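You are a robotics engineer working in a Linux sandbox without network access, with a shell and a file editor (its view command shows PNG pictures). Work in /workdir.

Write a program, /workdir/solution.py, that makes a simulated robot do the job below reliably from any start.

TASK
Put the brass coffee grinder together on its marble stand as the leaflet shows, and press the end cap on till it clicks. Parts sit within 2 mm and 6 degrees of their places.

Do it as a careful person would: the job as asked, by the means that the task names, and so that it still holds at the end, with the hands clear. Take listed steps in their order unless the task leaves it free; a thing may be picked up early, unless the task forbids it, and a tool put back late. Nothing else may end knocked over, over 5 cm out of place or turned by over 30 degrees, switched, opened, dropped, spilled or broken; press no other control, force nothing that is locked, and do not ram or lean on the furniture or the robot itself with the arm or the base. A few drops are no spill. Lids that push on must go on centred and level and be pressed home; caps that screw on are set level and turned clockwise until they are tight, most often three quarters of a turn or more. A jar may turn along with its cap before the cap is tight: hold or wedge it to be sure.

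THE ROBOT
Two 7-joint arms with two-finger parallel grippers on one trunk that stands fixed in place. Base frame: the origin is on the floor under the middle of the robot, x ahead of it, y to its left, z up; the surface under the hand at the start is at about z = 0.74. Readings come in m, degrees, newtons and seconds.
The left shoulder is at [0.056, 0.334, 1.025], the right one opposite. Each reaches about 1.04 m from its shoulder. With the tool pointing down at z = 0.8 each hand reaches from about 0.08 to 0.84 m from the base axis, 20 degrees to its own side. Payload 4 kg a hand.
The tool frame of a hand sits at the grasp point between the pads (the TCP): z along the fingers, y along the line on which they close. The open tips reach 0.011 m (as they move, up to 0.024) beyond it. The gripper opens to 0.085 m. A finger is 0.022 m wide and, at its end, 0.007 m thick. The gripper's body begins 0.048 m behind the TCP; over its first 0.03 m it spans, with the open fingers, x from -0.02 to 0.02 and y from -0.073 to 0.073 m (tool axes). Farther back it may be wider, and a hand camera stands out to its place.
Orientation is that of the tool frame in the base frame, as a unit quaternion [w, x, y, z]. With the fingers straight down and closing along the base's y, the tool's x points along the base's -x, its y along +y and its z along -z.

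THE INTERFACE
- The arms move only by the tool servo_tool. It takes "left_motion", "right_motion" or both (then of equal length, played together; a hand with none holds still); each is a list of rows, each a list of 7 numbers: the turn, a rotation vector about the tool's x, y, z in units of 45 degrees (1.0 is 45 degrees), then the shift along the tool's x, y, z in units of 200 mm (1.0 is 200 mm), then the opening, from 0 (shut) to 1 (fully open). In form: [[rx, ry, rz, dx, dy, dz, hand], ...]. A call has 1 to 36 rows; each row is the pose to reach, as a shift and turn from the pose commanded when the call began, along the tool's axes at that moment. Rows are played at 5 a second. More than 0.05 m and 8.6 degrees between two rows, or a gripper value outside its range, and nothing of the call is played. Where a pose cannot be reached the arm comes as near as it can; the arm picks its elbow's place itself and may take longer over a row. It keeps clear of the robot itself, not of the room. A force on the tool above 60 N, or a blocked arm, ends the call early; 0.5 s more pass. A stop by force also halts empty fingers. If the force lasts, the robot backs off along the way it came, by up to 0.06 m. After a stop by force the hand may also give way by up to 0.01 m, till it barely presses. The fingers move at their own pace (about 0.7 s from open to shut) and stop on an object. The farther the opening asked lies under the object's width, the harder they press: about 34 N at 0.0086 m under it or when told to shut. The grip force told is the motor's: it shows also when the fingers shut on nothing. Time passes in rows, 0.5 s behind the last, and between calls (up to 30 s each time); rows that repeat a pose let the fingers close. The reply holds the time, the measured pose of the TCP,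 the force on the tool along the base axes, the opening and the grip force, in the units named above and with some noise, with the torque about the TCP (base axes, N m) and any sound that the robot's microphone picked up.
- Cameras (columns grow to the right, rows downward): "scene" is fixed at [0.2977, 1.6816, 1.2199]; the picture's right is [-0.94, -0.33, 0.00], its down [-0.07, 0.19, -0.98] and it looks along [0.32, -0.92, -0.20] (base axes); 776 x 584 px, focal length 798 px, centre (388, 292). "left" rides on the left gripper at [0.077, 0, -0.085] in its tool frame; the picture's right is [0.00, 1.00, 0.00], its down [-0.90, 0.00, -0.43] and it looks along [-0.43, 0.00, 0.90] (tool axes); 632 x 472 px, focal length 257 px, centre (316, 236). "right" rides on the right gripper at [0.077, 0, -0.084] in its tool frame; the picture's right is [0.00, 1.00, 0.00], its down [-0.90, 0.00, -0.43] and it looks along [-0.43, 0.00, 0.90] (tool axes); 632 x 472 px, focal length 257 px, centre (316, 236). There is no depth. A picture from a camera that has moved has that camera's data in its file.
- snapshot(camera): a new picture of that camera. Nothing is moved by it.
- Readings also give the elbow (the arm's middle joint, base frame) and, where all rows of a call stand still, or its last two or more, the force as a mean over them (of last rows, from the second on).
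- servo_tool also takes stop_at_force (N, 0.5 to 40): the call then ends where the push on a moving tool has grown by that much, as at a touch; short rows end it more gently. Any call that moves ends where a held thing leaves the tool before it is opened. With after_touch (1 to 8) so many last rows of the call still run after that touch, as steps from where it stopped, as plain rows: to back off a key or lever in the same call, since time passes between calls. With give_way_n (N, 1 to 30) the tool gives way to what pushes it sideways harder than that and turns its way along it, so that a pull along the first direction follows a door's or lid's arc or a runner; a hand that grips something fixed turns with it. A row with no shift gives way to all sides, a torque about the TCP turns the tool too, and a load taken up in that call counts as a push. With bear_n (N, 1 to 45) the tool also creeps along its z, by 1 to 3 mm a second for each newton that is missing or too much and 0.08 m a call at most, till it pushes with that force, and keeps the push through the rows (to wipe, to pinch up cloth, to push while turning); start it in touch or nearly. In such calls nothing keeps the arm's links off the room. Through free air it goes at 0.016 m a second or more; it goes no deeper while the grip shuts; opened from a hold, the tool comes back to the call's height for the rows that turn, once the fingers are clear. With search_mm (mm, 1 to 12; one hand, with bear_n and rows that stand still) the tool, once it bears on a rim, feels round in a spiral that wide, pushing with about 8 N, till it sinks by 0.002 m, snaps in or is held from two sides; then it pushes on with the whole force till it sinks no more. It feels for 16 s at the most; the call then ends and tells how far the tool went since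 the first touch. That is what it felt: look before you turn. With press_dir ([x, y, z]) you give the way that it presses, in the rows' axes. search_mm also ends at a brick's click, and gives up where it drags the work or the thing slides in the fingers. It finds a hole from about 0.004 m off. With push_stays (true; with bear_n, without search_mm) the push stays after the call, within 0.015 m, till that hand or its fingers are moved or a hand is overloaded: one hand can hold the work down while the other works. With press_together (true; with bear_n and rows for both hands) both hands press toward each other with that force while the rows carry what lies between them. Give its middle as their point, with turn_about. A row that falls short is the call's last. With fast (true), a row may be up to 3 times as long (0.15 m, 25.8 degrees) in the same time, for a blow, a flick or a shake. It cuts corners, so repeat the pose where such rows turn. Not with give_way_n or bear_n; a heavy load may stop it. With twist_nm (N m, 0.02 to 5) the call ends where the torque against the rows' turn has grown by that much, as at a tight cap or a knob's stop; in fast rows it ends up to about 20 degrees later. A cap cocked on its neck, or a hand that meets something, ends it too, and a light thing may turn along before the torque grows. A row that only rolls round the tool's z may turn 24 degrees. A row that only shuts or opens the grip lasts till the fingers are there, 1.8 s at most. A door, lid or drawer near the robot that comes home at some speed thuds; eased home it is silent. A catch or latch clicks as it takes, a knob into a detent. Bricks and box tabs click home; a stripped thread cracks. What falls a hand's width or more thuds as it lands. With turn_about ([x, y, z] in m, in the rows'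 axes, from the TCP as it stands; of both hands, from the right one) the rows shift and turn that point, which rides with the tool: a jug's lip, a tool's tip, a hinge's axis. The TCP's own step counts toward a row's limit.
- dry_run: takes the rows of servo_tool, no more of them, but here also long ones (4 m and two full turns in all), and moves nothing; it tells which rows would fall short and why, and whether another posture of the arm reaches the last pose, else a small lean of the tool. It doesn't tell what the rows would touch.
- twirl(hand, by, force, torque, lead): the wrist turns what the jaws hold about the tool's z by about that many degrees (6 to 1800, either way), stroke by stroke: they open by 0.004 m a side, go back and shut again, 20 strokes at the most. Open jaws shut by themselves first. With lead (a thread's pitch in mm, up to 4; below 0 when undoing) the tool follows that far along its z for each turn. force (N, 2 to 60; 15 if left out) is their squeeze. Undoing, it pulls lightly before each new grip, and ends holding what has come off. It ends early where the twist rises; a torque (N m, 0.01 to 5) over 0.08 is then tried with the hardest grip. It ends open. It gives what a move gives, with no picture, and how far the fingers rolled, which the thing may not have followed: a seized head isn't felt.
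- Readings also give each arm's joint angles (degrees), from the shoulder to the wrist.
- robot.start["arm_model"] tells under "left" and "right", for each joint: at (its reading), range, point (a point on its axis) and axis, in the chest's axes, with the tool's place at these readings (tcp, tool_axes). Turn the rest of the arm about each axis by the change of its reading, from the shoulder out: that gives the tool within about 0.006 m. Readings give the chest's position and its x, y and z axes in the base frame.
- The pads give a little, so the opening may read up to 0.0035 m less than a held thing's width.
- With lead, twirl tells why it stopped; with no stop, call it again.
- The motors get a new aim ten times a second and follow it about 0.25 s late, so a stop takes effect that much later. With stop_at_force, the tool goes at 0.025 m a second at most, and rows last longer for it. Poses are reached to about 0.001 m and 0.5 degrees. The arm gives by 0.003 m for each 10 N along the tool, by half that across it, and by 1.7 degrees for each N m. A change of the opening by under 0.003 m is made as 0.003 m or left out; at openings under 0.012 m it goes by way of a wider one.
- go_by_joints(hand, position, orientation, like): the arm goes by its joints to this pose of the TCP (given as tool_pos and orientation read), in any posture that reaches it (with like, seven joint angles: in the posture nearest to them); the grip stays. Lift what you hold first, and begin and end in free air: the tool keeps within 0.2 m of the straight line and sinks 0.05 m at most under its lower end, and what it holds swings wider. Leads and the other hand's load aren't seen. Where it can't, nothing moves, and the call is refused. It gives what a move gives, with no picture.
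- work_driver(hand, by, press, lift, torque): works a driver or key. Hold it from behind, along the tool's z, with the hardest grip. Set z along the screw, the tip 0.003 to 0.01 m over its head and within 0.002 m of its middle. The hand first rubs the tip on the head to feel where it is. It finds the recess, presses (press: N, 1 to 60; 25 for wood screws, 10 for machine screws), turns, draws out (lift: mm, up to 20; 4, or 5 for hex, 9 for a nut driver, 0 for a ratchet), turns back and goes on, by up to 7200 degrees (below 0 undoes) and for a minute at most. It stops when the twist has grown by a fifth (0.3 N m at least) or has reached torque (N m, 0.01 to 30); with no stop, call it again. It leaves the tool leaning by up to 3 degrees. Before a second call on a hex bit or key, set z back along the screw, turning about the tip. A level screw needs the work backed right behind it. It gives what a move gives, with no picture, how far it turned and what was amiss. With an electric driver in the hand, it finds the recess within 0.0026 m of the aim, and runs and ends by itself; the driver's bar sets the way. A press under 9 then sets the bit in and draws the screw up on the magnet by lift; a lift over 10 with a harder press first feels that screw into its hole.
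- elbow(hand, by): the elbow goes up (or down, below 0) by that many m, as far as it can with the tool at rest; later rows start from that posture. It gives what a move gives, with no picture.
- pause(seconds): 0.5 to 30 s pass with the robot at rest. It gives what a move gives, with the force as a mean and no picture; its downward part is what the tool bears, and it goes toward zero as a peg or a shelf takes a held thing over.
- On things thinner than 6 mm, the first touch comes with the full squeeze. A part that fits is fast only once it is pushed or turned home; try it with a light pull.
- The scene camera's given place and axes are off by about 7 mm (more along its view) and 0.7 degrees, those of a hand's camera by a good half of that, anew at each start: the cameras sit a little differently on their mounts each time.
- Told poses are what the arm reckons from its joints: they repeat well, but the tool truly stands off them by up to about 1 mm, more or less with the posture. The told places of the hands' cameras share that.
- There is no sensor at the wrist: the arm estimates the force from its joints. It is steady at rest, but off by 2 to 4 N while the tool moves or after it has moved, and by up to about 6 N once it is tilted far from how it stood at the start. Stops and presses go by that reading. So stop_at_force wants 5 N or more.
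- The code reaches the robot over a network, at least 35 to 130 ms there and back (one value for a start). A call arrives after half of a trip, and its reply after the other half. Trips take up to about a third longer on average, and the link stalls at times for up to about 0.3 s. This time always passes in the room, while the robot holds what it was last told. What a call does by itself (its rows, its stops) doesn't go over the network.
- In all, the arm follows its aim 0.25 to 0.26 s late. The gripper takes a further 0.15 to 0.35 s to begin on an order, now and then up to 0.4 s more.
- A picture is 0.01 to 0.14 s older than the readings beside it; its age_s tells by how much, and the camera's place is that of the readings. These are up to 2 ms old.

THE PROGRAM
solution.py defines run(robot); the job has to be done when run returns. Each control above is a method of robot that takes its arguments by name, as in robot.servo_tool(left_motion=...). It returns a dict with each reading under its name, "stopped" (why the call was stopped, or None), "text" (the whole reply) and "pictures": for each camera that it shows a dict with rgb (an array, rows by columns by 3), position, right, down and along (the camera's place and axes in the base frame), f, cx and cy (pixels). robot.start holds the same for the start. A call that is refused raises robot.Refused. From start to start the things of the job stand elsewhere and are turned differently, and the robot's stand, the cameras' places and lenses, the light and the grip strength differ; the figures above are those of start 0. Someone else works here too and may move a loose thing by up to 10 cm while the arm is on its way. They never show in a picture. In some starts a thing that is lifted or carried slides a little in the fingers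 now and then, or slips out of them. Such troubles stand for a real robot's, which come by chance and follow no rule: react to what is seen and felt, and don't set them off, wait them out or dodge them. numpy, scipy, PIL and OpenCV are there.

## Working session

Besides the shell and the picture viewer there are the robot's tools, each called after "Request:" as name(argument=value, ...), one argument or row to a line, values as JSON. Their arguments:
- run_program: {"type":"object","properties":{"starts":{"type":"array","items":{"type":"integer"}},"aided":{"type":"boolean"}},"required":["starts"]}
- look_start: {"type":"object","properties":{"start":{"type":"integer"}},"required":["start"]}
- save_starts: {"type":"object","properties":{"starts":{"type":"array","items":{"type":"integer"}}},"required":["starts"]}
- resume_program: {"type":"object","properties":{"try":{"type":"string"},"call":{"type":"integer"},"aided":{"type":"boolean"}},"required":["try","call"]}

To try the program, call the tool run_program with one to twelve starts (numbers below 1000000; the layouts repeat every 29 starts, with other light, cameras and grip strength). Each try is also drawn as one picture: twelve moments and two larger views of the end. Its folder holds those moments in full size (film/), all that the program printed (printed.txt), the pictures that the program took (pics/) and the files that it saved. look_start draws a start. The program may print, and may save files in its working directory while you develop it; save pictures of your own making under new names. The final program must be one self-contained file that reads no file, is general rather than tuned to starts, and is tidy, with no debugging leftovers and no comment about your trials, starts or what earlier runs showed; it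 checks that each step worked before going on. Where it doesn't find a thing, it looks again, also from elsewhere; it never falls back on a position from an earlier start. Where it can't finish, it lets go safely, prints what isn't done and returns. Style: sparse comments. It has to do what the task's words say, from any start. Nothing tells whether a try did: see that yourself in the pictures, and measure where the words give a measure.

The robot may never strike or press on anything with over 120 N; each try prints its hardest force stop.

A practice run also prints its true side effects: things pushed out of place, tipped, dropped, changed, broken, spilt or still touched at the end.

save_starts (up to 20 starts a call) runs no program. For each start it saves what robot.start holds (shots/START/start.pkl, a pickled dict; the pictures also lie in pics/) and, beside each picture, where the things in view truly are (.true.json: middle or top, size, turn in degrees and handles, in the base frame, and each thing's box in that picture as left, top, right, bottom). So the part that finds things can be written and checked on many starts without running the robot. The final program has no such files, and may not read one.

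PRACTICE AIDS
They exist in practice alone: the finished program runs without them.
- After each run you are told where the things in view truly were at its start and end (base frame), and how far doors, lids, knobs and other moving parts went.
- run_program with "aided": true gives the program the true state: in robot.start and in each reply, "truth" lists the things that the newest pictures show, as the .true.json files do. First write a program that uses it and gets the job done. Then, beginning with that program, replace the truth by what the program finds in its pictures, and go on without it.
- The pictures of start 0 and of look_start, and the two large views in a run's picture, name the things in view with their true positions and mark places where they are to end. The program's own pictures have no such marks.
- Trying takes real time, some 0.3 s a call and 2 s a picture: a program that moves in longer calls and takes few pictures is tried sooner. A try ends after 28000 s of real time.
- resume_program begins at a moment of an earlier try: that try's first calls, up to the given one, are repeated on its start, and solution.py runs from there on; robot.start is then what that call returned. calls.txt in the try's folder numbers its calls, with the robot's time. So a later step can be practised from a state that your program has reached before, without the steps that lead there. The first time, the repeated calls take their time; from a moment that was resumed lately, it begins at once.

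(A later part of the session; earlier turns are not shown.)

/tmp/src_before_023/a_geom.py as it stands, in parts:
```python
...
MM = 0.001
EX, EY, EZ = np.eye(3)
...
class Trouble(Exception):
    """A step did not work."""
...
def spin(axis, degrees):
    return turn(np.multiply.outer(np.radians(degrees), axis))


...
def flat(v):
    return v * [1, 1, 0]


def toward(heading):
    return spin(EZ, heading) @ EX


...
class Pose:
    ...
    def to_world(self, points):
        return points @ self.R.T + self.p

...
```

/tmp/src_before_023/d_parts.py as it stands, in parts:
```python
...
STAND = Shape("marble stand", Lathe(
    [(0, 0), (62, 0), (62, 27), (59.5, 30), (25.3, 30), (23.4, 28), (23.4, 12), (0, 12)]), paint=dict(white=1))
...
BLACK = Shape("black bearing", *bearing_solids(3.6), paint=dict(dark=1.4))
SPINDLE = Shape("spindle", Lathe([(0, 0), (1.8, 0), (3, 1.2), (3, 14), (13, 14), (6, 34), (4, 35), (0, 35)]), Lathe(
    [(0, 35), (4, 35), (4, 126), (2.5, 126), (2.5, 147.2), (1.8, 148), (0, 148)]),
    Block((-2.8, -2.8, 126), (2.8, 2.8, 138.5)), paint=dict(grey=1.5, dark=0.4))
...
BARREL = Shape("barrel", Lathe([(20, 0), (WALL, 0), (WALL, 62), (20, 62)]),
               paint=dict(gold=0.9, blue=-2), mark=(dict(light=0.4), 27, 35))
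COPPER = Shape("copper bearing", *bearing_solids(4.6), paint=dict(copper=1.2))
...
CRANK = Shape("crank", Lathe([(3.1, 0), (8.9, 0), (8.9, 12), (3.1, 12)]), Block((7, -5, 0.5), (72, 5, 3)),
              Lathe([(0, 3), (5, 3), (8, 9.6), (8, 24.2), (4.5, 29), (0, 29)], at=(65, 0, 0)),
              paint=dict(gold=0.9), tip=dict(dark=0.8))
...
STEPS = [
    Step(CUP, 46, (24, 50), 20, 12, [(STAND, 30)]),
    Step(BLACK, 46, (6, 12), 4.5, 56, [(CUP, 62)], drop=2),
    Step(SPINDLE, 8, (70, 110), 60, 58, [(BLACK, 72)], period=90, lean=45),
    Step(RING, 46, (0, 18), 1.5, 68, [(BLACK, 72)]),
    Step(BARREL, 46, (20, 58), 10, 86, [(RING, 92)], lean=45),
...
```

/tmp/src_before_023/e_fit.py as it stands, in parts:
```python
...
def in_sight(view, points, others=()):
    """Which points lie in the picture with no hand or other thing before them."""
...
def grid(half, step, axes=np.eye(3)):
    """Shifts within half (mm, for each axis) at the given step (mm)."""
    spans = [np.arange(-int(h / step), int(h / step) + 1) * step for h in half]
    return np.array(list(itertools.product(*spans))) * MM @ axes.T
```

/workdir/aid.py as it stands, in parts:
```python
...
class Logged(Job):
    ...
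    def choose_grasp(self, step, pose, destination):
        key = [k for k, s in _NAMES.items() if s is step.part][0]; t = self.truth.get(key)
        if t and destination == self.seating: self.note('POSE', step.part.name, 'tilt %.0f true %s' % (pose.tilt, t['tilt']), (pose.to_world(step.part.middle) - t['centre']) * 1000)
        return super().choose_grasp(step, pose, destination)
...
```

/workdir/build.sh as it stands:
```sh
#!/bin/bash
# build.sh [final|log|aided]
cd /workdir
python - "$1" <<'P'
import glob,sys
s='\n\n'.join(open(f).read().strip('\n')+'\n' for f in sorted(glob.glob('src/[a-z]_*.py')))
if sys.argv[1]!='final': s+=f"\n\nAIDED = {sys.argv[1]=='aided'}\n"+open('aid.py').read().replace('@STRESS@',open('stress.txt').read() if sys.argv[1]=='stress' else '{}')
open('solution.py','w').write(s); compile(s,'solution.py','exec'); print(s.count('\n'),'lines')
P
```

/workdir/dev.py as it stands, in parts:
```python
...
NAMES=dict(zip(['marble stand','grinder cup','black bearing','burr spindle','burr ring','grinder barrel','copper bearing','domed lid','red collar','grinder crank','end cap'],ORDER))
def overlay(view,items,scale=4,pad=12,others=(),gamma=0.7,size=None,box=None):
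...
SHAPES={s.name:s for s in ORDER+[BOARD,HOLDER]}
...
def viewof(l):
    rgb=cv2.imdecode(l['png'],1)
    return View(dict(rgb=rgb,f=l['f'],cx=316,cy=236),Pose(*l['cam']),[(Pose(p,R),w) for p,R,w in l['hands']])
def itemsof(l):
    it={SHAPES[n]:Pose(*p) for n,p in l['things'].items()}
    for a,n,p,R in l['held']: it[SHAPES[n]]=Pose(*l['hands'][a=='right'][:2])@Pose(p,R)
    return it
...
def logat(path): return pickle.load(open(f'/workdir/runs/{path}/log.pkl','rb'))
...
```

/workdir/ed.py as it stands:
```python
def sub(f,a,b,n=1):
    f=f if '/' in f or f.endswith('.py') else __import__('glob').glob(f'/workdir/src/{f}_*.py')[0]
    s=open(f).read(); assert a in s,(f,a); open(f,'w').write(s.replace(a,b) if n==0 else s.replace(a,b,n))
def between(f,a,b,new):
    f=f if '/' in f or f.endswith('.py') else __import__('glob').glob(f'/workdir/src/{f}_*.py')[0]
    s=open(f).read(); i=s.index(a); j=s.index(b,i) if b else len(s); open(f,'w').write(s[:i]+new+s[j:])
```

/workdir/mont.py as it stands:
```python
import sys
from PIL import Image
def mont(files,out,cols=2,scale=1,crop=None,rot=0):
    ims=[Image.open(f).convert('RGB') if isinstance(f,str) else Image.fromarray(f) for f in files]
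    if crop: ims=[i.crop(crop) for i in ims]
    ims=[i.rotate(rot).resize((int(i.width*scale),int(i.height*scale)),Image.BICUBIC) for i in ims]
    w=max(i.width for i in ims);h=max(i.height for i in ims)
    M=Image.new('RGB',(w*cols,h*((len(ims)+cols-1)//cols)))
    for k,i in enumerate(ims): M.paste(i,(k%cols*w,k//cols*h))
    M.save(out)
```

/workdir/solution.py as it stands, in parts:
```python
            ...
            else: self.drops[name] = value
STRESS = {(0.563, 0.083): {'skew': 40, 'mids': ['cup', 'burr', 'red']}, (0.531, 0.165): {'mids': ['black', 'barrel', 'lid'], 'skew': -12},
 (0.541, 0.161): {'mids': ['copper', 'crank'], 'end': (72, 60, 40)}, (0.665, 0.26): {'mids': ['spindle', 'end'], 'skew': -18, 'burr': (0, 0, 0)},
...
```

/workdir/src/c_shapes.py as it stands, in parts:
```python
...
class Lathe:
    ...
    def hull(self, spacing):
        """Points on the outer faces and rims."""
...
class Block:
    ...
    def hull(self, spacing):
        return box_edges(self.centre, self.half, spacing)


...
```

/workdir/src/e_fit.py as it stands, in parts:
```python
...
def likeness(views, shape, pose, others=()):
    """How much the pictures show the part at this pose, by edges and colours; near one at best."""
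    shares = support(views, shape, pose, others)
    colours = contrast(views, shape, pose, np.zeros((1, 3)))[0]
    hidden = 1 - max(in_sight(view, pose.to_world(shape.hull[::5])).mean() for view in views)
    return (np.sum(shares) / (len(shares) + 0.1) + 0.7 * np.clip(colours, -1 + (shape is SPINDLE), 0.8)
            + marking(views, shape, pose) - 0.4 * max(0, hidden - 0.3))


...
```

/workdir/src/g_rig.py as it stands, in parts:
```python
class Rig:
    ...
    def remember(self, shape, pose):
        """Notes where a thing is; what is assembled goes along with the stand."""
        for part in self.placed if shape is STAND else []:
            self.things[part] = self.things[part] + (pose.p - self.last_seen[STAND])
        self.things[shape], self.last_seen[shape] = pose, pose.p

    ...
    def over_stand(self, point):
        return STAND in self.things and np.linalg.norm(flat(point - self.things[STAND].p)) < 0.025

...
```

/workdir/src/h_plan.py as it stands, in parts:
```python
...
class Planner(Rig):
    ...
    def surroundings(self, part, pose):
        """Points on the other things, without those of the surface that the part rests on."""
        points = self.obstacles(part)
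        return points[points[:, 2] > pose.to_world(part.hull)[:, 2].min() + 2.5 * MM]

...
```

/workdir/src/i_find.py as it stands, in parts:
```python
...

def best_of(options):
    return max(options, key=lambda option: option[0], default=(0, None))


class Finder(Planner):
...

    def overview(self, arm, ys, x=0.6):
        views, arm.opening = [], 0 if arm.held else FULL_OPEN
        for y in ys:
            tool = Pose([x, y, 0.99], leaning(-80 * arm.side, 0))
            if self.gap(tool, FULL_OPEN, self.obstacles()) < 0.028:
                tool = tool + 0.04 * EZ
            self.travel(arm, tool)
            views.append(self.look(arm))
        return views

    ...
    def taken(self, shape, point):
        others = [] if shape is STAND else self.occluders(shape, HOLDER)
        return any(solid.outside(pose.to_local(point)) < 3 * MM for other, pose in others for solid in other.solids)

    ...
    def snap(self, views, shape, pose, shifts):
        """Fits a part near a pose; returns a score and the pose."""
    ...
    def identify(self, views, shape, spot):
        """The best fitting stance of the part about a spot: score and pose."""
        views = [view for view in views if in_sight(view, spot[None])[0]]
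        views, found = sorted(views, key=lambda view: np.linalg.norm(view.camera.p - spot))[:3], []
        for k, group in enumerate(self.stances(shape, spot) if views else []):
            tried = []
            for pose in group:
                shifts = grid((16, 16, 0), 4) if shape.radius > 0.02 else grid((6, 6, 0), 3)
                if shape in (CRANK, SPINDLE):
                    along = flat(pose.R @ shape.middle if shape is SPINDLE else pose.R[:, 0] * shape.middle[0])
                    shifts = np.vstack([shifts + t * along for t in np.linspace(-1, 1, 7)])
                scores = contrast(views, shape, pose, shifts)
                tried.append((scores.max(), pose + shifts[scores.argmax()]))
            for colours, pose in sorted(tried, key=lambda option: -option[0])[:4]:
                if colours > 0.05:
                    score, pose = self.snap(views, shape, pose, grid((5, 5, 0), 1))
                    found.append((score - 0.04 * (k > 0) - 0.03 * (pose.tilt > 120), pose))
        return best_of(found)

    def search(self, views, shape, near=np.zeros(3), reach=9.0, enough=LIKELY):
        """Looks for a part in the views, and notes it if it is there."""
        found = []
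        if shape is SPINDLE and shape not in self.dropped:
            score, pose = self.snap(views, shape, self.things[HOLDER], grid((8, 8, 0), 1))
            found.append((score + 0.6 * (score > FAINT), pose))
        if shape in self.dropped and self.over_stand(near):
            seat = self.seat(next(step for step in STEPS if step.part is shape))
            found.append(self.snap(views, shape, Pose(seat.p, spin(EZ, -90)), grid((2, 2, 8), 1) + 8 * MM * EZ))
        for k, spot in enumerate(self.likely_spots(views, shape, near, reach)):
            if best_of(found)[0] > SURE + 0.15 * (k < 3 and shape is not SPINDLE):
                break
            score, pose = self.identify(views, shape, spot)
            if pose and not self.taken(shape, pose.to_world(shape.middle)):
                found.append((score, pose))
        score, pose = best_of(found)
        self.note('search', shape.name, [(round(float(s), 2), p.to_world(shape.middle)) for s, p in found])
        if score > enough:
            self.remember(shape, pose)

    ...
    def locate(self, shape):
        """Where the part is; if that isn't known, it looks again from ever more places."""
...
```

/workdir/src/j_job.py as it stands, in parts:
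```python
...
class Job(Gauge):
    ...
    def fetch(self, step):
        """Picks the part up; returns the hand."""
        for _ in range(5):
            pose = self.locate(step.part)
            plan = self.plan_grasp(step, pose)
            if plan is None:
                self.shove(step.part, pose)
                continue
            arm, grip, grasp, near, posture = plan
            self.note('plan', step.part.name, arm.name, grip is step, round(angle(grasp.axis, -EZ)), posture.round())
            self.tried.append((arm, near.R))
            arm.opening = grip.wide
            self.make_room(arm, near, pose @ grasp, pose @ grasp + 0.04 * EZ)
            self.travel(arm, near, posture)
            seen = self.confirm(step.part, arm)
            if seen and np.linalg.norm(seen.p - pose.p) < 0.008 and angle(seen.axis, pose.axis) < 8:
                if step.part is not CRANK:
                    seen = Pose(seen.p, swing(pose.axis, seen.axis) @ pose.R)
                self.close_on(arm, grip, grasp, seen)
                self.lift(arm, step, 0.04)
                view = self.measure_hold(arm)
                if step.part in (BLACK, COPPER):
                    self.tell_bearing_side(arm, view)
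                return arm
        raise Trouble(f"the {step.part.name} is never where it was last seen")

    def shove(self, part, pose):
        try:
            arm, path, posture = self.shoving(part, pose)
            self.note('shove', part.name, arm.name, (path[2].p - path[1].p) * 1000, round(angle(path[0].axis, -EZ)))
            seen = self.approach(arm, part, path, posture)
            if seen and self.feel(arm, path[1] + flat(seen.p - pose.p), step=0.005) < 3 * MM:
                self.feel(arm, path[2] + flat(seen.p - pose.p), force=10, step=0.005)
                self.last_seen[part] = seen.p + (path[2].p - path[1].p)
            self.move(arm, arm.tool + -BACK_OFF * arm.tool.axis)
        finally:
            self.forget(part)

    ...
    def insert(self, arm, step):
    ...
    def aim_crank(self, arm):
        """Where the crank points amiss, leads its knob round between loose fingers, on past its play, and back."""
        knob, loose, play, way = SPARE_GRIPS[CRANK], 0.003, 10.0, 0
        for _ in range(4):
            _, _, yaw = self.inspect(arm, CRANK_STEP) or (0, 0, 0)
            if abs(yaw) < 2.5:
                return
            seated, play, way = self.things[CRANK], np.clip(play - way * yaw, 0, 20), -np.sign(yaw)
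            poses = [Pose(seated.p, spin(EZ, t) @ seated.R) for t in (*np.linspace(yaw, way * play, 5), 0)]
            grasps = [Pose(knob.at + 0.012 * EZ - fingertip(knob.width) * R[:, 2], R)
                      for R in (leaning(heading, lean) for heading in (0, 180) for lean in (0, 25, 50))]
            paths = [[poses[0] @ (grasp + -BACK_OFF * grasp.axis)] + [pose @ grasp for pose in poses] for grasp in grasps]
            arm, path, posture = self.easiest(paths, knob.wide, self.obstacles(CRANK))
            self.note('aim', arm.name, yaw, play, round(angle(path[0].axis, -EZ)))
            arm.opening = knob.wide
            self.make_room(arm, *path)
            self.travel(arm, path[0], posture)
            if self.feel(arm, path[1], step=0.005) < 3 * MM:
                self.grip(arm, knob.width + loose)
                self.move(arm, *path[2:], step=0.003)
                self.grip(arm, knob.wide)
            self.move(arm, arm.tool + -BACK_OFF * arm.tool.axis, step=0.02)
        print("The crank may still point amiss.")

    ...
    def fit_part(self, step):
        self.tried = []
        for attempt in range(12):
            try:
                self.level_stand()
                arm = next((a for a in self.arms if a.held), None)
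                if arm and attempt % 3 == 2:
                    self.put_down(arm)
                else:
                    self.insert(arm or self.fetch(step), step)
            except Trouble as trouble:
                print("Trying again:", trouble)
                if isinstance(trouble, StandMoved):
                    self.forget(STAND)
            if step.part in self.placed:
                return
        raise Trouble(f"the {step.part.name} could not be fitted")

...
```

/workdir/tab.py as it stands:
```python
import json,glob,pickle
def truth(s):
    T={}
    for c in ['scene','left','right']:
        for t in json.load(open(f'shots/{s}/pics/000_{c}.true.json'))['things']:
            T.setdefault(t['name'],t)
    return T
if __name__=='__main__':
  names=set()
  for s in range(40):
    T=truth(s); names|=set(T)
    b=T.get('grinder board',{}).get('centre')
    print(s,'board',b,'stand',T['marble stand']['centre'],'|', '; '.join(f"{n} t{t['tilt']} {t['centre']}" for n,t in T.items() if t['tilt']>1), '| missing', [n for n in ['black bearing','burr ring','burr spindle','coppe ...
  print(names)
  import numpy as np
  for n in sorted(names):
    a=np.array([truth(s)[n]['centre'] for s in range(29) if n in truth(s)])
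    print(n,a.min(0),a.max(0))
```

```bash
cd /workdir && export OMP_NUM_THREADS=1 && cat > e2.py <<'E'
from ed import *
sub('j',"SPARE_GRIPS[CRANK], 0.003, 10.0, 0","SPARE_GRIPS[CRANK], 0.003, 12.0, 0")
between('i','''        if shape in self.dropped and self.over_stand(near):''','''        for k, spot in enumerate(self.likely''','''        if shape in self.dropped and self.over_stand(near):
            found.append(self.on_stack(views, next(step for step in STEPS if step.part is shape)))
''')
sub('i','''    def search(self, views''','''    def on_stack(self, views, step):
        """The best fit of a part that may have fallen on its seat or hang askew over it: score and pose."""
        seat, found = self.seat(step).p, []
        views = nearest_views(views, seat + step.part.height * EZ)
        for tilt, heading in [(0.2, 0)] + [(3 if step.part is SPINDLE else 12, h) for h in range(0, 360, 45)]:
            pose = Pose(seat + 8 * MM * EZ, spin(toward(heading), tilt) @ spin(EZ, -90))
            score, pose = self.snap(views, step.part, pose, grid((6, 6, 8), 1.5))
            found.append((score - 0.003 * pose.tilt + 0.3 * (step.part is SPINDLE), pose))
        return best_of(found)

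    def search(self, views''')
sub('i','''        views = [view for view in views if in_sight(view, spot[None])[0]]
        views, found = sorted(views, key=lambda view: np.linalg.norm(view.camera.p - spot))[:3], []
''','''        views, found = nearest_views(views, spot), []
''')
sub('i','''def best_of(''','''def nearest_views(views, point):
    views = [view for view in views if in_sight(view, point[None])[0]]
    return sorted(views, key=lambda view: np.linalg.norm(view.camera.p - point))[:3]


def best_of(''')
sub('i','''        others = [] if shape is STAND''','''        if shape in self.last_seen and np.linalg.norm(flat(self.clutter - point), axis=1).min() < 7 * MM:
            return True
        others = [] if shape is STAND''')
sub('h',"return points[points[:, 2] > pose.to_world(part.hull)[:, 2].min() + 2.5 * MM]",
 "return points[points[:, 2] > pose.to_world(part.hull)[:, 2].min() + (9 if self.over_stand(pose.p) else 2.5) * MM]")
sub('e',"max(in_sight(view, pose.to_world(shape.hull[::5])).mean() for view in views)","max((in_sight(view, pose.to_world(shape.hull[::5])).mean() for view in views), default=0)")
E
python e2.py; cat > t41.py <<'E'
from dev import *
def job(l,shape):
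    J=Job.__new__(Job); J.things=itemsof(l); J.things.pop(shape,None); J.placed=[SHAPES[n] for n in l['placed']]; J.last_seen={shape:0}; J.dropped={shape}
    J.note=lambda *a: None; return J
ims=[]
for path,shape,spans in (('023_start5',BLACK,((104,113),(113,117))),('023_start15',COPPER,((269,278),(278,282))),('023_start10',BLACK,((63,69),(69,72),(80,86))),('023_start10',COPPER,((270,300),)),
   ('023_start18',SPINDLE,((113,122),(113,136),(113,150))),('023_start20',BARREL,((225,232),(225,249),(225,265))),('023_start1',None,())):
    L=logat(path); print(path)
    if not shape: continue
    step=next(s for s in STEPS if s.part is shape); key=[k for k in NAMES if NAMES[k] is shape][0]
    for a,b in spans:
        ls=[l for l in L if a<l['n']<b and l['tag'][-1] in ('overview','confirm')]
        if shape is COPPER: ls=ls[:2]
        J=job(ls[-1],shape); t=time.time(); V=[viewof(l) for l in ls]; s,p=J.on_stack(V,step)
        T=[l['truth'][key] for l in ls if key in l['truth']]
        print('  ',shape.name,len(ls),'%.2f %.1fs'%(s,time.time()-t),'off seat',(p.p-J.seat(step).p)*1000,'tilt %.0f'%p.tilt,*([ 'err',(p.to_world(shape.middle)-T[-1]['centre'])*1000,'true tilt',T[-1]['tilt']] if T else []))
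    for v in nearest_views(V,p.p+shape.height*EZ)[:2]: ims.append(overlay(v,[(shape,p)],size=300,pad=25))
mont(ims,'pics/m41.png',6) if False else None
from PIL import Image
W=np.zeros((600,1800,3),np.uint8)
for k,im in enumerate(ims[:12]): W[k%2*300:k%2*300+im.shape[0],k//2*300:k//2*300+im.shape[1]]=im[:300,:300]
Image.fromarray(W).save('pics/m41.png')
# absent parts
for path in ('021_start125','021_start128','021_start140'):
    L=logat(path); out=[]
    for step in STEPS:
        ls=[l for l in L if len(l['placed'])==STEPS.index(step) and l['tag'][-1]=='confirm' and STAND.name in l['things']][-1:]
        if ls: J=job(ls[-1],step.part); out.append('%s %.2f'%(step.part.name[:5],J.on_stack([viewof(l) for l in ls],step)[0]))
    print(path,out)
E
python t41.py
```

```text
023_start5
   black bearing 2 0.81 1.5s off seat [ 0.86 -0.16  1.43] tilt 4 err [-0.05  0.35  1.41] true tilt 0
   black bearing 2 0.84 1.3s off seat [ 0.79 -0.25  2.09] tilt 3 err [-0.09  0.28  2.08] true tilt 0
023_start15
   copper bearing 2 0.87 1.6s off seat [ 1.37 -0.58 -0.13] tilt 2 err [ 1.12  0.03 -0.13] true tilt 0
   copper bearing 2 0.87 1.5s off seat [ 1.29 -0.47 -0.06] tilt 1 err [ 1.08  0.01 -0.06] true tilt 0
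023_start10
   black bearing 2 0.84 1.3s off seat [3.45 2.6  2.85] tilt 13 err [ 0.05  0.62 -1.36] true tilt 13
   black bearing 1 0.83 0.8s off seat [-4.58  4.02  6.49] tilt 4 err [-6.66  2.67  2.47] true tilt 13
   black bearing 1 0.97 0.8s off seat [2.06 1.37 1.84] tilt 11 err [-1.03 -0.53 -1.31] true tilt 12
023_start10
   copper bearing 2 0.85 1.6s off seat [-0.14 -0.12 -1.4 ] tilt 0 err [-0.07 -0.98 -1.4 ] true tilt 0
023_start18
   spindle 2 0.82 1.3s off seat [-1.15 -0.52  7.97] tilt 2 err [ 0.77  0.21 -1.08] true tilt 2
   spindle 9 0.78 2.3s off seat [-1.27 -0.64  8.01] tilt 2 err [ 0.73  0.08 -1.04] true tilt 2
   spindle 16 0.78 2.8s off seat [-1.31 -0.7   8.61] tilt 2 err [ 0.61 -0.3  -0.44] true tilt 2
023_start20
   barrel 2 0.88 1.2s off seat [ 1.17 -0.67  0.9 ] tilt 11 err [ 0.58  0.   -1.69] true tilt 12
   barrel 9 0.86 2.0s off seat [ 1.18 -0.76  1.03] tilt 11 err [ 0.51 -0.08 -1.55] true tilt 12
   barrel 16 0.89 2.6s off seat [ 0.31 -0.57  1.51] tilt 12 err [ 0.14 -0.06 -1.16] true tilt 12
023_start1Traceback (most recent call last):
  File "/workdir/t41.py", line 28, in <module>
    if ls: J=job(ls[-1],step.part); out.append('%s %.2f'%(step.part.name[:5],J.on_stack([viewof(l) for l in ls],step)[0]))
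                                                                             ~~~~~~~~~~^^^^^^^^^^^^^^^^^^^^^^^^^^^^^^
  File "/workdir/src/i_find.py", line 174, in on_stack
    score, pose = self.snap(views, step.part, pose, grid((6, 6, 8), 1.5))
                  ~~~~~~~~~^^^^^^^^^^^^^^^^^^^^^^^^^^^^^^^^^^^^^^^^^^^^^^
  File "/workdir/src/i_find.py", line 144, in snap
    sight, over = pose.to_world(foot) - views[0].camera.p, pose.to_world(foot)[2] - TABLE
                                        ~~~~~^^^
IndexError: list index out of range
```

View /workdir/pics/m41.png

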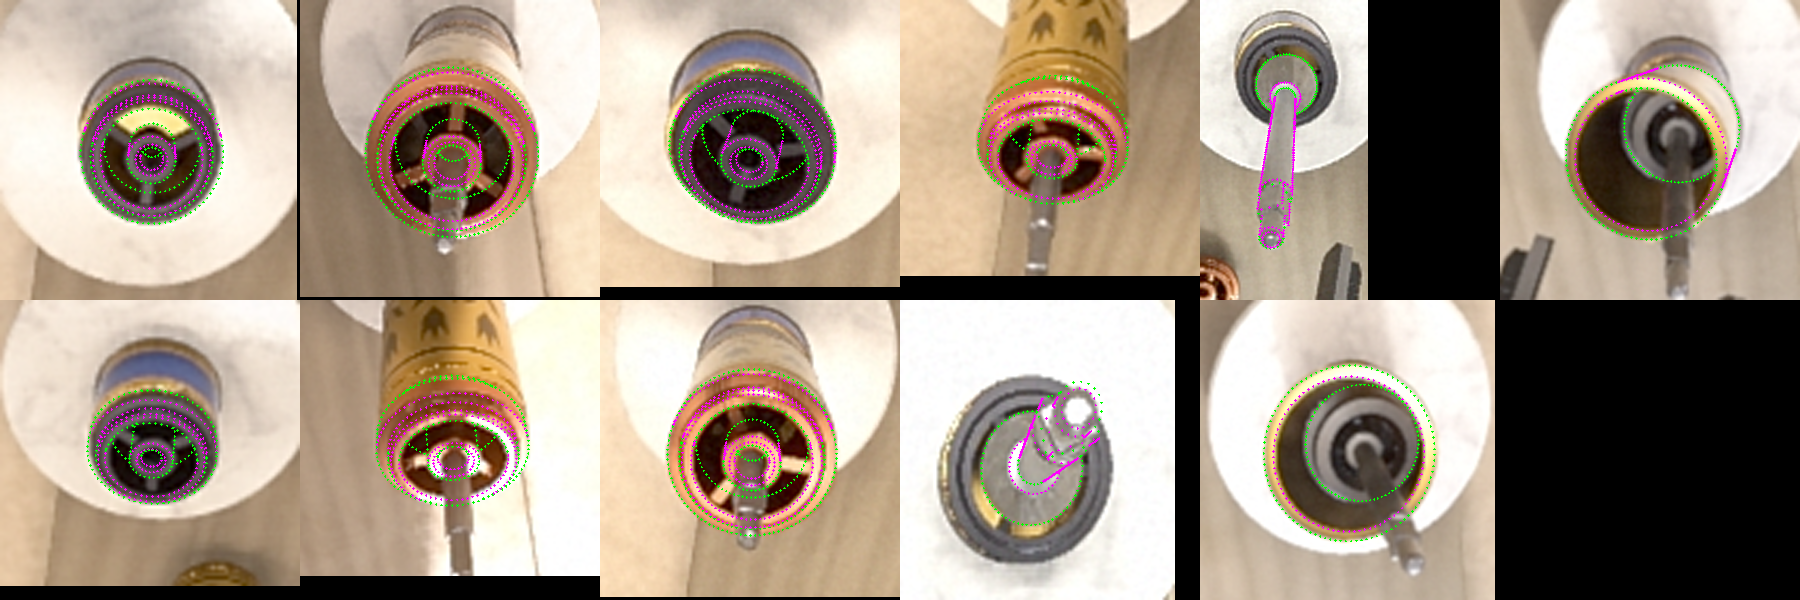

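```bash
cd /workdir && export OMP_NUM_THREADS=1 && cat > e2.py <<'E'
from ed import *
sub('i','''        for tilt, heading in [(0.2, 0)] + [(3 if step.part is SPINDLE else 12, h) for h in range(0, 360, 45)]:
''','''        leans = [(0.2, 0)] + [(3 if step.part is SPINDLE else 12, heading) for heading in range(0, 360, 45)]
        for tilt, heading in leans if views else []:
''')
sub('j','''        """Picks the part up; returns the hand."""
        for _ in range(5):
            pose = self.locate(step.part)
''','''        """Picks the part up and returns the hand; None where the part has fallen right onto its seat."""
        for _ in range(5):
            pose = self.locate(step.part)
            if np.linalg.norm(pose.p - self.seat(step).p) < 3 * MM and pose.tilt < 5:
                self.remember(step.part, Pose(self.seat(step).p, spin(EZ, -90)))
                self.placed.append(step.part)
                return None
''')
sub('j','''    def shove(self, part, pose):
        try:
''','''    def shove(self, part, pose):
        try:
            if self.over_stand(pose.p):
                raise Trouble(f"the {part.name} hangs where it cannot be grasped")
''')
sub('j','''                else:
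                    self.insert(arm or self.fetch(step), step)
''','''                elif arm := arm or self.fetch(step):
                    self.insert(arm, step)
''')
E
python e2.py; cat > t42.py <<'E'
from dev import *
def job(l,shape):
    J=Job.__new__(Job); J.things=itemsof(l); J.things.pop(shape,None); J.placed=[SHAPES[n] for n in l['placed']]; J.last_seen={shape:0}; J.dropped={shape}
    J.note=lambda *a: None; return J
R={}
for path in sorted(glob.glob('runs/02[0-2]_*')):
    L=logat(path[5:])
    for k,step in enumerate(STEPS):
        ls=[l for l in L[7:] if len(l['placed'])==k and l['tag'][-1]=='overview' and STAND.name in l['things']]
        if ls:
            J=job(ls[0],step.part); ls=sorted(ls,key=lambda l:np.linalg.norm(l['cam'][0]-J.seat(step).p))[:2]
            s,p=J.on_stack([viewof(l) for l in ls],step)
            if p: R.setdefault(step.part.name,[]).append(round(s,2))
for k,v in R.items(): print(k,np.array(v))
E
python t42.py; python --version
```

```text
end cap [0.39 0.46 0.55 0.29]
lid [0.14 0.49 0.24]
burr ring [0.32 0.43 0.47]
cup [0.21 0.19]
crank [0.22 0.18]
copper bearing [0.4  0.33]
black bearing [0.19 0.18]
barrel [0.31 0.3 ]
spindle [0.5  0.51 0.48]
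red collar [0.34 0.19]
Python 3.13.15
```

```bash
cd /workdir && export OMP_NUM_THREADS=1 && sed -i "s/{'skew': 40, 'mids': \['cup', 'burr', 'red'\]}/{'cup': (3, 0, 0), 'spindle': (0, 0, 0), 'burr': (4, 90, 0), 'lid': (2, 90, 0)}/" stress.txt && ./build.sh stress && python mock.py 0 0 0 7 | tail -2
```

```text
2138 lines
0 OK   336s 183c cpu 14 near 0.19 Pl Pr drag-37 cup:l30 blac:r0 spin:l60 burr:l45 barr:l60 Pr Pl copp:l30 lid:l0 red :l0 cran:l0 end :r0 Pl
7 OK   377s 193c cpu 33 near 0.17 Pl Pr cup:l30 blac:r0 spin:l60 Pl burr:l45 barr:r45 copp:l30 lid:r0 red :l45 Pr cran:l*90 H30 end :r0
```

Request:
run_program(
  starts=[1,5,15,18,20,10],
  aided=true,
)

```text
start 1: the program ran to its end; ended at 901 s after 926 calls; force stops 0; side effects: none; picture: runs/024_start1/film.png
truly, at the start (base frame, m): marble stand middle [0.539, -0.189, 0.767], turned 13.0 degrees; grinder cup middle [0.563, 0.083, 0.777], turned -125.0 degrees; black bearing middle [0.738, -0.378, 0.76], turned 66.0 degrees; burr spindle middle [0.67, -0.185, 0.827], turned -90.0 degrees; burr ring middle [0.743, 0.198, 0.764], turned 55.0 degrees; grinder barrel middle [0.487, -0.062, 0.771], turned -167.0 degrees; copper bearing middle [0.75, 0.064, 0.76], turned -154.0 degrees; domed lid middle [0.523, -0.313, 0.762], turned -47.0 degrees; red collar middle [0.453, 0.225, 0.744], turned -108.0 degrees; grinder crank middle [0.601, 0.359, 0.766], turned -160.0 degrees; end cap middle [0.727, -0.218, 0.761], turned 36.0 degrees; grinder board middle [0.685, -0.025, 0.753], turned -90.0 degrees
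truly, at the end (base frame, m): marble stand middle [0.539, -0.189, 0.767], turned 13.0 degrees; grinder cup middle [0.539, -0.189, 0.789], turned -165.0 degrees; black bearing middle [0.538, -0.189, 0.816], turned 105.0 degrees; burr ring middle [0.538, -0.19, 0.832], turned 22.0 degrees; grinder barrel middle [0.539, -0.19, 0.869], turned -142.0 degrees; copper bearing middle [0.539, -0.189, 0.902], turned -171.0 degrees; domed lid middle [0.538, -0.19, 0.916], turned -21.0 degrees; red collar middle [0.539, -0.19, 0.931], turned -112.0 degrees; grinder crank middle [0.538, -0.222, 0.948], turned -90.0 degrees; end cap middle [0.538, -0.189, 0.958], turned 21.0 degrees
truly, parts that move: brown mailer left inner wall turns from 90 (shut) to 0 (open) degrees: 0 at the start, 0 to 0 on the way, 0 at the end; brown mailer left lid wing turns from 90 (shut) to 0 (open) degrees: 0 at the start, 0 to 0 on the way, 0 at the end
Trying again: the cup does not go down on its seat
Trying again: the cup does not go down on its seat
Trying again: the burr ring slipped out of the fingers
Trying again: the lid slipped out of the fingers
placed 10 clicked True cpu 105

start 5: the program ran to its end; ended at 567 s after 457 calls; force stops 0; side effects: none; picture: runs/024_start5/film.png
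truly, at the start (base frame, m): marble stand middle [0.607, 0.047, 0.767], turned -102.0 degrees; grinder cup middle [0.531, 0.165, 0.765], turned -24.0 degrees; black bearing middle [0.727, -0.348, 0.76], turned 54.0 degrees; burr spindle middle [0.72, -0.135, 0.827], turned -90.0 degrees; burr ring middle [0.72, 0.195, 0.764], turned -38.0 degrees; grinder barrel middle [0.653, -0.079, 0.783], turned -6.0 degrees; copper bearing middle [0.796, 0.246, 0.76], turned -164.0 degrees; domed lid middle [0.632, -0.215, 0.762], turned 180.0 degrees; red collar middle [0.743, 0.431, 0.756], turned 32.0 degrees; grinder crank middle [0.779, 0.349, 0.766], turned 27.0 degrees; end cap middle [0.775, -0.251, 0.761], turned 156.0 degrees; grinder board middle [0.735, 0.025, 0.753], turned -90.0 degrees
truly, at the end (base frame, m): marble stand middle [0.607, 0.047, 0.767], turned -102.0 degrees; grinder cup middle [0.607, 0.048, 0.789], turned -25.0 degrees; black bearing middle [0.607, 0.047, 0.816], turned -64.0 degrees; burr ring middle [0.607, 0.048, 0.832], turned -63.0 degrees; grinder barrel middle [0.607, 0.049, 0.869], turned -10.0 degrees; copper bearing middle [0.607, 0.048, 0.902], turned 158.0 degrees; domed lid middle [0.607, 0.048, 0.916], turned 177.0 degrees; red collar middle [0.607, 0.048, 0.931], turned 14.0 degrees; grinder crank middle [0.609, 0.015, 0.948], turned -88.0 degrees; end cap middle [0.608, 0.048, 0.958], turned -173.0 degrees
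truly, parts that move: brown mailer left lid wing turns from 90 (shut) to 0 (open) degrees: 0 at the start, 0 to 0 on the way, 0 at the end; brown mailer left inner wall turns from 90 (shut) to 0 (open) degrees: 0 at the start, 0 to 0 on the way, 0 at the end
Trying again: the black bearing slipped out of the fingers
Trying again: the barrel slipped out of the fingers
Trying again: the lid slipped out of the fingers
placed 10 clicked True cpu 65

start 15: the program ran to its end; ended at 731 s after 622 calls; force stops 0; side effects: none; picture: runs/024_start15/film.png
truly, at the start (base frame, m): marble stand middle [0.527, -0.052, 0.767], turned -118.0 degrees; grinder cup middle [0.541, 0.161, 0.777], turned -78.0 degrees; black bearing middle [0.74, -0.301, 0.76], turned -95.0 degrees; burr spindle middle [0.67, -0.135, 0.827], turned -90.0 degrees; burr ring middle [0.719, 0.222, 0.764], turned 5.0 degrees; grinder barrel middle [0.487, -0.29, 0.771], turned -109.0 degrees; copper bearing middle [0.739, 0.292, 0.76], turned -173.0 degrees; domed lid middle [0.619, -0.234, 0.762], turned 130.0 degrees; red collar middle [0.565, 0.391, 0.756], turned -141.0 degrees; grinder crank middle [0.755, 0.378, 0.766], turned 84.0 degrees; end cap middle [0.723, -0.21, 0.761], turned 167.0 degrees; grinder board middle [0.685, 0.025, 0.753], turned -90.0 degrees
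truly, at the end (base frame, m): marble stand middle [0.54, -0.052, 0.767], turned -118.0 degrees; grinder cup middle [0.54, -0.052, 0.789], turned -92.0 degrees; black bearing middle [0.54, -0.052, 0.816], turned -50.0 degrees; burr ring middle [0.54, -0.051, 0.832], turned -24.0 degrees; grinder barrel middle [0.54, -0.051, 0.869], turned -107.0 degrees; copper bearing middle [0.54, -0.051, 0.902], turned 164.0 degrees; domed lid middle [0.54, -0.051, 0.916], turned 164.0 degrees; red collar middle [0.54, -0.052, 0.931], turned -141.0 degrees; grinder crank middle [0.541, -0.085, 0.948], turned -89.0 degrees; end cap middle [0.54, -0.052, 0.958], turned 143.0 degrees
truly, parts that move: brown mailer left inner wall turns from 90 (shut) to 0 (open) degrees: 0 at the start, 0 to 0 on the way, 0 at the end; brown mailer left wall top turns from 90 (shut) to 0 (open) degrees: 0 at the start, 0 to 0 on the way, 0 at the end; brown mailer left lid wing turns from 90 (shut) to 0 (open) degrees: 0 at the start, 0 to 0 on the way, 0 at the end
Trying again: the copper bearing slipped out of the fingers
Trying again: the crank slipped out of the fingers
Trying again: the fingers did not close on the end cap
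Trying again: the end cap slipped out of the fingers
placed 10 clicked True cpu 92

start 18: the program ran to its end; ended at 732 s after 625 calls; force stops 0; side effects: none; picture: runs/024_start18/film.png
truly, at the start (base frame, m): marble stand middle [0.572, -0.106, 0.767], turned 34.0 degrees; grinder cup middle [0.665, 0.26, 0.777], turned -17.0 degrees; black bearing middle [0.647, -0.435, 0.76], turned 69.0 degrees; burr spindle middle [0.67, -0.235, 0.827], turned -90.0 degrees; burr ring middle [0.741, 0.122, 0.764], turned 39.0 degrees; grinder barrel middle [0.495, -0.234, 0.771], turned -9.0 degrees; copper bearing middle [0.65, 0.034, 0.76], turned 26.0 degrees; domed lid middle [0.484, -0.391, 0.75], turned 179.0 degrees; red collar middle [0.567, 0.139, 0.756], turned 73.0 degrees; grinder crank middle [0.531, 0.271, 0.766], turned 151.0 degrees; end cap middle [0.741, -0.456, 0.761], turned 78.0 degrees
truly, at the end (base frame, m): marble stand middle [0.572, -0.107, 0.767], turned 34.0 degrees; grinder cup middle [0.572, -0.107, 0.789], turned -33.0 degrees; black bearing middle [0.572, -0.108, 0.816], turned 68.0 degrees; burr ring middle [0.571, -0.108, 0.832], turned 20.0 degrees; grinder barrel middle [0.571, -0.109, 0.869], turned -40.0 degrees; copper bearing middle [0.571, -0.108, 0.902], turned 29.0 degrees; domed lid middle [0.571, -0.108, 0.916], turned 137.0 degrees; red collar middle [0.571, -0.109, 0.931], turned 80.0 degrees; grinder crank middle [0.571, -0.141, 0.948], turned -89.0 degrees; end cap middle [0.571, -0.108, 0.958], turned -42.0 degrees
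truly, parts that move: brown mailer left inner wall turns from 90 (shut) to 0 (open) degrees: 0 at the start, 0 to 0 on the way, 0 at the end; brown mailer left lid wing turns from 90 (shut) to 0 (open) degrees: 0 at the start, 0 to 0 on the way, 0 at the end; brown mailer left back ear turns from 90 (shut) to 0 (open) degrees: 0 at the start, 0 to 0 on the way, 0 at the end
Trying again: the spindle slipped out of the fingers
Trying again: the burr ring slipped out of the fingers
Trying again: the fingers did not close on the end cap
Trying again: the end cap slipped out of the fingers
placed 10 clicked True cpu 99

start 20: the program ran to its end; ended at 685 s after 623 calls; force stops 0; side effects: none; picture: runs/024_start20/film.png
truly, at the start (base frame, m): marble stand middle [0.572, -0.058, 0.767], turned -64.0 degrees; grinder cup middle [0.532, 0.252, 0.777], turned 127.0 degrees; black bearing middle [0.755, -0.22, 0.76], turned 103.0 degrees; burr spindle middle [0.67, -0.235, 0.827], turned -90.0 degrees; burr ring middle [0.638, 0.163, 0.764], turned 125.0 degrees; grinder barrel middle [0.525, -0.244, 0.783], turned -23.0 degrees; copper bearing middle [0.744, 0.104, 0.76], turned 50.0 degrees; domed lid middle [0.538, -0.378, 0.762], turned -66.0 degrees; red collar middle [0.553, 0.186, 0.756], turned -107.0 degrees; grinder crank middle [0.496, 0.163, 0.754], turned 61.0 degrees; end cap middle [0.713, -0.415, 0.761], turned -81.0 degrees; grinder board middle [0.685, -0.075, 0.753], turned -90.0 degrees
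truly, at the end (base frame, m): marble stand middle [0.572, -0.058, 0.767], turned -64.0 degrees; grinder cup middle [0.573, -0.058, 0.789], turned 127.0 degrees; black bearing middle [0.574, -0.059, 0.816], turned 158.0 degrees; burr ring middle [0.574, -0.058, 0.832], turned -33.0 degrees; grinder barrel middle [0.574, -0.058, 0.869], turned -22.0 degrees; copper bearing middle [0.574, -0.059, 0.902], turned 30.0 degrees; domed lid middle [0.574, -0.059, 0.916], turned -3.0 degrees; red collar middle [0.574, -0.059, 0.931], turned -93.0 degrees; grinder crank middle [0.573, -0.091, 0.948], turned -91.0 degrees; end cap middle [0.574, -0.058, 0.958], turned -66.0 degrees
truly, parts that move: brown mailer left inner wall turns from 90 (shut) to 0 (open) degrees: 0 at the start, 0 to 0 on the way, 0 at the end; brown mailer left lid wing turns from 90 (shut) to 0 (open) degrees: 0 at the start, 0 to 0 on the way, 0 at the end
Trying again: the barrel slipped out of the fingers
Trying again: the lid slipped out of the fingers
Trying again: the red collar slipped out of the fingers
placed 10 clicked True cpu 81

start 10: the program ran to its end; ended at 791 s after 571 calls; force stops 0; side effects: hm spindle on the floor; picture: runs/024_start10/film.png
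truly, at the start (base frame, m): marble stand middle [0.535, 0.053, 0.767], turned -106.0 degrees; grinder cup middle [0.553, 0.2, 0.777], turned -132.0 degrees; black bearing middle [0.737, -0.069, 0.76], turned -169.0 degrees; burr spindle middle [0.67, -0.085, 0.827], turned -90.0 degrees; burr ring middle [0.763, 0.328, 0.764], turned -93.0 degrees; grinder barrel middle [0.575, -0.099, 0.783], turned 136.0 degrees; copper bearing middle [0.67, 0.203, 0.76], turned -74.0 degrees; domed lid middle [0.561, -0.315, 0.762], turned -56.0 degrees; red collar middle [0.707, 0.468, 0.756], turned 149.0 degrees; grinder crank middle [0.488, 0.349, 0.761], turned 32.0 degrees; end cap middle [0.741, -0.198, 0.761], turned 117.0 degrees; grinder board middle [0.685, 0.075, 0.753], turned -90.0 degrees
truly, at the end (base frame, m): marble stand middle [0.535, 0.053, 0.767], turned -106.0 degrees; grinder cup middle [0.491, 0.248, 0.763], turned -166.0 degrees; black bearing middle [0.535, 0.053, 0.773], turned 61.0 degrees; burr spindle middle [0.235, 0.133, 0.008], turned -152.0 degrees; burr ring middle [0.539, 0.031, 0.794], turned -121.0 degrees; grinder barrel middle [0.305, 0.048, 0.763], turned -2.0 degrees; copper bearing middle [0.48, -0.42, 0.748], turned -120.0 degrees; domed lid middle [0.561, -0.315, 0.762], turned -56.0 degrees; grinder crank middle [0.488, 0.349, 0.761], turned 32.0 degrees; end cap middle [0.741, -0.198, 0.761], turned 117.0 degrees; grinder board middle [0.685, 0.075, 0.753], turned -90.0 degrees; turkish delight box middle [0.764, -0.41, 0.751], turned 6.0 degrees; dried mint box middle [0.77, -0.51, 0.749], turned -5.0 degrees; fruit leather pack middle [0.895, -0.43, 0.749], turned -8.0 degrees
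truly, parts that move: brown mailer left inner wall turns from 90 (shut) to 0 (open) degrees: 0 at the start, 0 to 0 on the way, 0 at the end; brown mailer left wall top turns from 90 (shut) to 0 (open) degrees: 0 at the start, 0 to 0 on the way, 0 at the end; brown mailer left lid wing turns from 90 (shut) to 0 (open) degrees: 0 at the start, 0 to 0 on the way, 0 at the end
Trying again: the black bearing slipped out of the fingers
Trying again: the seat of the burr ring is not to be seen
Trying again: the copper bearing slipped out of the fingers
Trying again: the seat of the copper bearing is not to be seen
Trying again: the seat of the copper bearing is not to be seen
Trying again: the seat of the copper bearing is not to be seen
Trying again: the seat of the copper bearing is not to be seen
Trying again: the seat of the copper bearing is not to be seen
Trying again: the copper bearing slipped out of the fingers
Trying again: the seat of the copper bearing is not to be seen
<run_path>.Trouble: the copper bearing could not be fitted
placed 5 clicked False cpu 114
```

```bash
cd /workdir && python summ.py '024_*' | cut -c1-700; grep -vE "^\[[0-9]+ [0-9]+s\]  +(moved|push|eased|refused)|go_by_joints was" runs/024_start10/notes.txt | awk '/DROP/{f=1} f' | cut -c1-190 | head -64
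```

```text
start1 |cup L30 DROP e1 e2 e3 e4 e5 e6 e1 e2 e3 e4 e5 e6 e1 e2 e3 e4 e5 e6 !the cup does not go down on its seat e1 e2 e3 e4 e5 e6 e1 e2 e3 e4 e5 e6 e1 e2 e3 e4 e5 e6 e1 e2 e3 e4 e5 e6 !the cup does not go down on its seat L15 L45 a18>1 |blac R30 a2>3 |spin R60 DROP a2>9 P14/33.2N >-2 yaw-86 |burr L45 DROP !slip !the right arm cannot reach there |barr L60 L60 a3>2 |copp L30 a5>3 |lid R0 DROP !slip |red L30 a2>0 |cran L15 a2>1 yaw-86 yaw-86 aim yaw-90 |end R0 a2>0 P7/22.7N >-1 yaw-90
start10 |cup L30 a3>0 |blac L45 DROP !slip L0 handover a3>2 TRUE(-2,-8,-52,t52) |spin L60 a2>1 yaw-57 TRUE(-11,-8,-48,t27) |burr L45 !unseen a3>1 TRUE(9,-16,-42,t26) |barr R60 a3>1 TRUE(-230,-5,-107,t90) |copp L30 DROP !slip L0 !unseen L0 !unseen !unseen L15 !unseen !unseen L30 !slip L0 handover !ref !unseen !the copper bearing could not be fitted
start15 |cup drag L30 a3>1 |blac R30 a2>3 |spin R60 a3>6 P12/26.4N >-0 |burr L45 a3>0 |barr R60 a2>1 |copp L30 DROP !slip |lid R0 a5>2 |red L30 a2>0 |cran L45 !ref DROP !slip R30 !ref e1 e2 e3 e4 e5 e6 e1 e2 e3 a5>0 yaw-89 yaw-89 |end R0 !grasp R0 R30 DROP !slip L90 a2>2 P6/16.1N >0 yaw-89
start18 |cup L30 a2>1 |blac R30 a2>2 |spin R60 DROP !slip L60 a2>8 P22/43.6N >-0 yaw-74 |burr L45 DROP !slip !the right arm cannot reach there |barr R60 a2>0 TRUE(0,-3,-0,t0) |copp L30 a6>2 |lid R0 a4>-0 |red L30 a2>1 |cran L30 e1 a3>3 P2/2.9N >-1 yaw-87 yaw-87 |end R0 !grasp R0 R15 DROP !slip L15 L75 a2>1 P8/20.8N >-0 yaw-82 aim yaw-83 aim yaw-89
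start20 |cup L30 a3>1 |blac R30 a2>3 |spin R60 a3>8 P15/33.9N >-2 yaw-102 |burr L45 !ref e1 a3>2 P10/19.7N >-3 |barr R60 DROP !slip L60 a2>2 |copp L30 a5>3 |lid R0 DROP !slip R0 a5>0 |red L30 DROP !slip R0 a2>0 |cran L30 !ref e1 e2 a2>4 P8/N >-0 yaw-99 yaw-99 aim yaw-93 aim yaw-91 |end R0 a2>1 P6/16.4N >-1 yaw-91
start5 |cup L30 a2>1 |blac R0 DROP !slip |spin R60 a2>7 P15/N >-0 yaw-78 |burr L45 a2>1 |barr R60 DROP !slip |copp L30 a4>2 |lid R15 R15 DROP !slip |red L0 a2>1 |cran L45 !ref e1 a3>4 P5/8.3N >-0 yaw-86 yaw-86 aim yaw-88 |end R15 a2>2 P8/16.3N >-1 yaw-88
[63 116s] DROP black 0 0 0
[70 126s] TROUBLE the black bearing slipped out of the fingers
[75 135s] search black bearing [(0.71, [543, 51, 819]), (0.26, [538, 123, 775]), (0.14, [537, -66, 760]), (0.12, [408, 36, 748])]
[75 135s] POSE black bearing tilt 7 true 15 [-2.6  2.3 -1.4]
[75 135s] plan black bearing left True 0 [  14.   47.  -25.   67.   12.   73. -142.]
[78 140s] confirm black bearing 0.81 [0.9 0.2 1.2] 5
[86 148s] hold 0.27 [-0.1  0.3  1. ] [ 0.3  0.5 -0. ]
[86 148s] side [0.296, 0.315]
[86 148s] handover left 30 [ -14.   39.  -25.   91.  -66.   74. -144.] [-27.  40. -25.  84. -58.  88.  92.]
[89 155s] hold 0.29 [-1.1 -0.3  0.6] [0.3 0.1 0. ]
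[95 167s] offered 0.17 [-0.4  0.2  0. ]
[101 176s] hold 0.2 [11.  -0.   2.5] [ 0.  15.9 -0. ]
[104 193s]   reply go_by_joints None [('heard', 'thud')]
[105 193s] hold 0.16 [10.3 -0.   1.5] [ 0.  14.5 -0. ]
[110 196s]   mouth [-0.7  0.3  0. ] 0.35 [ 0.2 -0.2 -0. ]
[111 196s]   mouth [-1.3 -1.   0. ] 0.45 [ 0.2 -0.2  0. ]
[111 196s]   held 0.15 [ 1.2 -0.7  2.6]
[111 196s] align cup [ 1.2 -0.4  6.6] 0.3
[116 199s]   mouth [-0.7  0.3  0.3] 0.36 [ 0.2 -0.5 -0. ]
[117 199s]   mouth [-1.3 -1.   0. ] 0.46 [ 0.2 -0.1 -0. ]
[117 199s]   held 0.23 [-0.9  0.5  5.5]
[117 199s] align cup [-1.   1.6  8.6] 5.7
[122 203s]   mouth [-0.7  0.3  0.7] 0.33 [ 0.1 -0.1 -0. ]
[123 203s]   mouth [-1.3 -1.   0. ] 0.45 [ 0.1 -0.2  0. ]
[123 203s]   held 0.23 [-0.7  0.4  1.7]
[123 203s] align cup [-1.2 -0.3  5.1] 4.9
[129 208s] entered 0 -3.8 [-0.2 -0.8 -0.5]
[131 209s] lowered 2.5 [-0.5  0.   0.3]
[136 212s]   inspect 2 0.09 [ 0.6 -0.1 -2.4] 0.9 -75.2
[136 212s] TRUE black bearing [-2. -8.] z -52 tilt 52 yaw 51.0
[136 212s] ===== spindle
[136 212s] POSE spindle tilt 0 true 0 [-0.1 -0.4 -1. ]
[136 212s] plan spindle left True 60 [  2.  76. -25.  34. -36.  80. -75.]
[136 212s] park right
[140 221s] confirm spindle 0.9 [-1.8 -0.9  0. ] 0
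[145 228s] hold 0.65 [-0.6  0.5  0.7] [-0.2 -0.4  0.3]
[145 228s] park left
[150 241s] hold 0.61 [-0.5 -0.2  2.1] [ 0.1 -1.4 -0.1]
[155 244s]   mouth [ 0.3 -3.7 -3. ] 0.06 [-0.5  1.8 -0. ]
[156 244s]   mouth [-0.7  0.7  0.3] 0.23 [-0.2 -0.2 -0. ]
[156 244s]   held 0.41 [0.9 3.  0.6]
[156 244s] align black bearing [1.3 2.5 7. ] 0.8
[161 247s]   mouth [-2.7 -5.  -0.3] 0.05 [-1.3 -1.   0. ]
[162 247s]   mouth [-0.7  0.7  0.3] 0.24 [-0.1 -0.  -0. ]
[162 247s]   held 0.45 [-0.  -0.9 -0.2]
[162 247s] align black bearing [ 0.2 -0.3  4.5] 0.9
[164 250s] entered 0 -4.6 [ 0.5 -0.1 -0.4]
[166 252s] lowered 0.9 [-2.8  0.6 -1.9]
[171 255s]   inspect 1 0.09 [ 0.6 -0.8 10.3] 0.0 -0.0
[171 255s] TRUE burr spindle [-11.  -8.] z -48 tilt 27 yaw -57.0
[171 255s] ===== burr ring
[171 255s] POSE burr ring tilt 0 true 0 [-1.2 -0.5 -0. ]
[171 255s] plan burr ring left True 45 [-34.  63. -25.  68. -30.  50. -78.]
[174 260s] confirm burr ring 0.81 [-0.7  0.9 -0. ] 0
[179 267s] hold 0.55 [-0.7  0.1  1.9] [ 0.1  1.  -0. ]
[184 272s] hold 0.52 [-0.5  0.   0.6] [-0.  -0.3  0. ]
[189 281s]   mouth [-4.  -0.7  3.3] 0.1 [ 0.5 -1.1  0. ]
[190 281s]   mouth [-3.3  2.   1.7] 0.19 [0.1 0.1 0. ]
[190 281s] TROUBLE the seat of the burr ring is not to be seen
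[200 293s] search marble stand [(0.63, [534, 53, 767]), (0.1, [522, 71, 766]), (0.25, [553, -88, 767]), (0.18, [503, 33, 755]), (0.17, [508, -108, 755]), (0.25, [542, -94, 767]), (0.19, [488
[215 314s] park left
[218 319s] search marble stand [(0.67, [535, 53, 767]), (0.26, [536, 37, 755]), (0.3, [551, 51, 767]), (0.21, [894, 144, 768]), (0.15, [778, -493, 755]), (0.16, [503, 32, 755]), (0.17, [607,
[232 341s] search marble stand [(0.67, [535, 53, 767]), (0.3, [551, 51, 767]), (0.26, [536, 37, 767]), (0.32, [539, 43, 767]), (0.21, [561, 67, 767]), (0.16, [778, -493, 755]), (0.17, [468, 
[237 357s] hold 0.51 [ 0.5  0.  -0.2] [-0.1  0.6  0.1]
```

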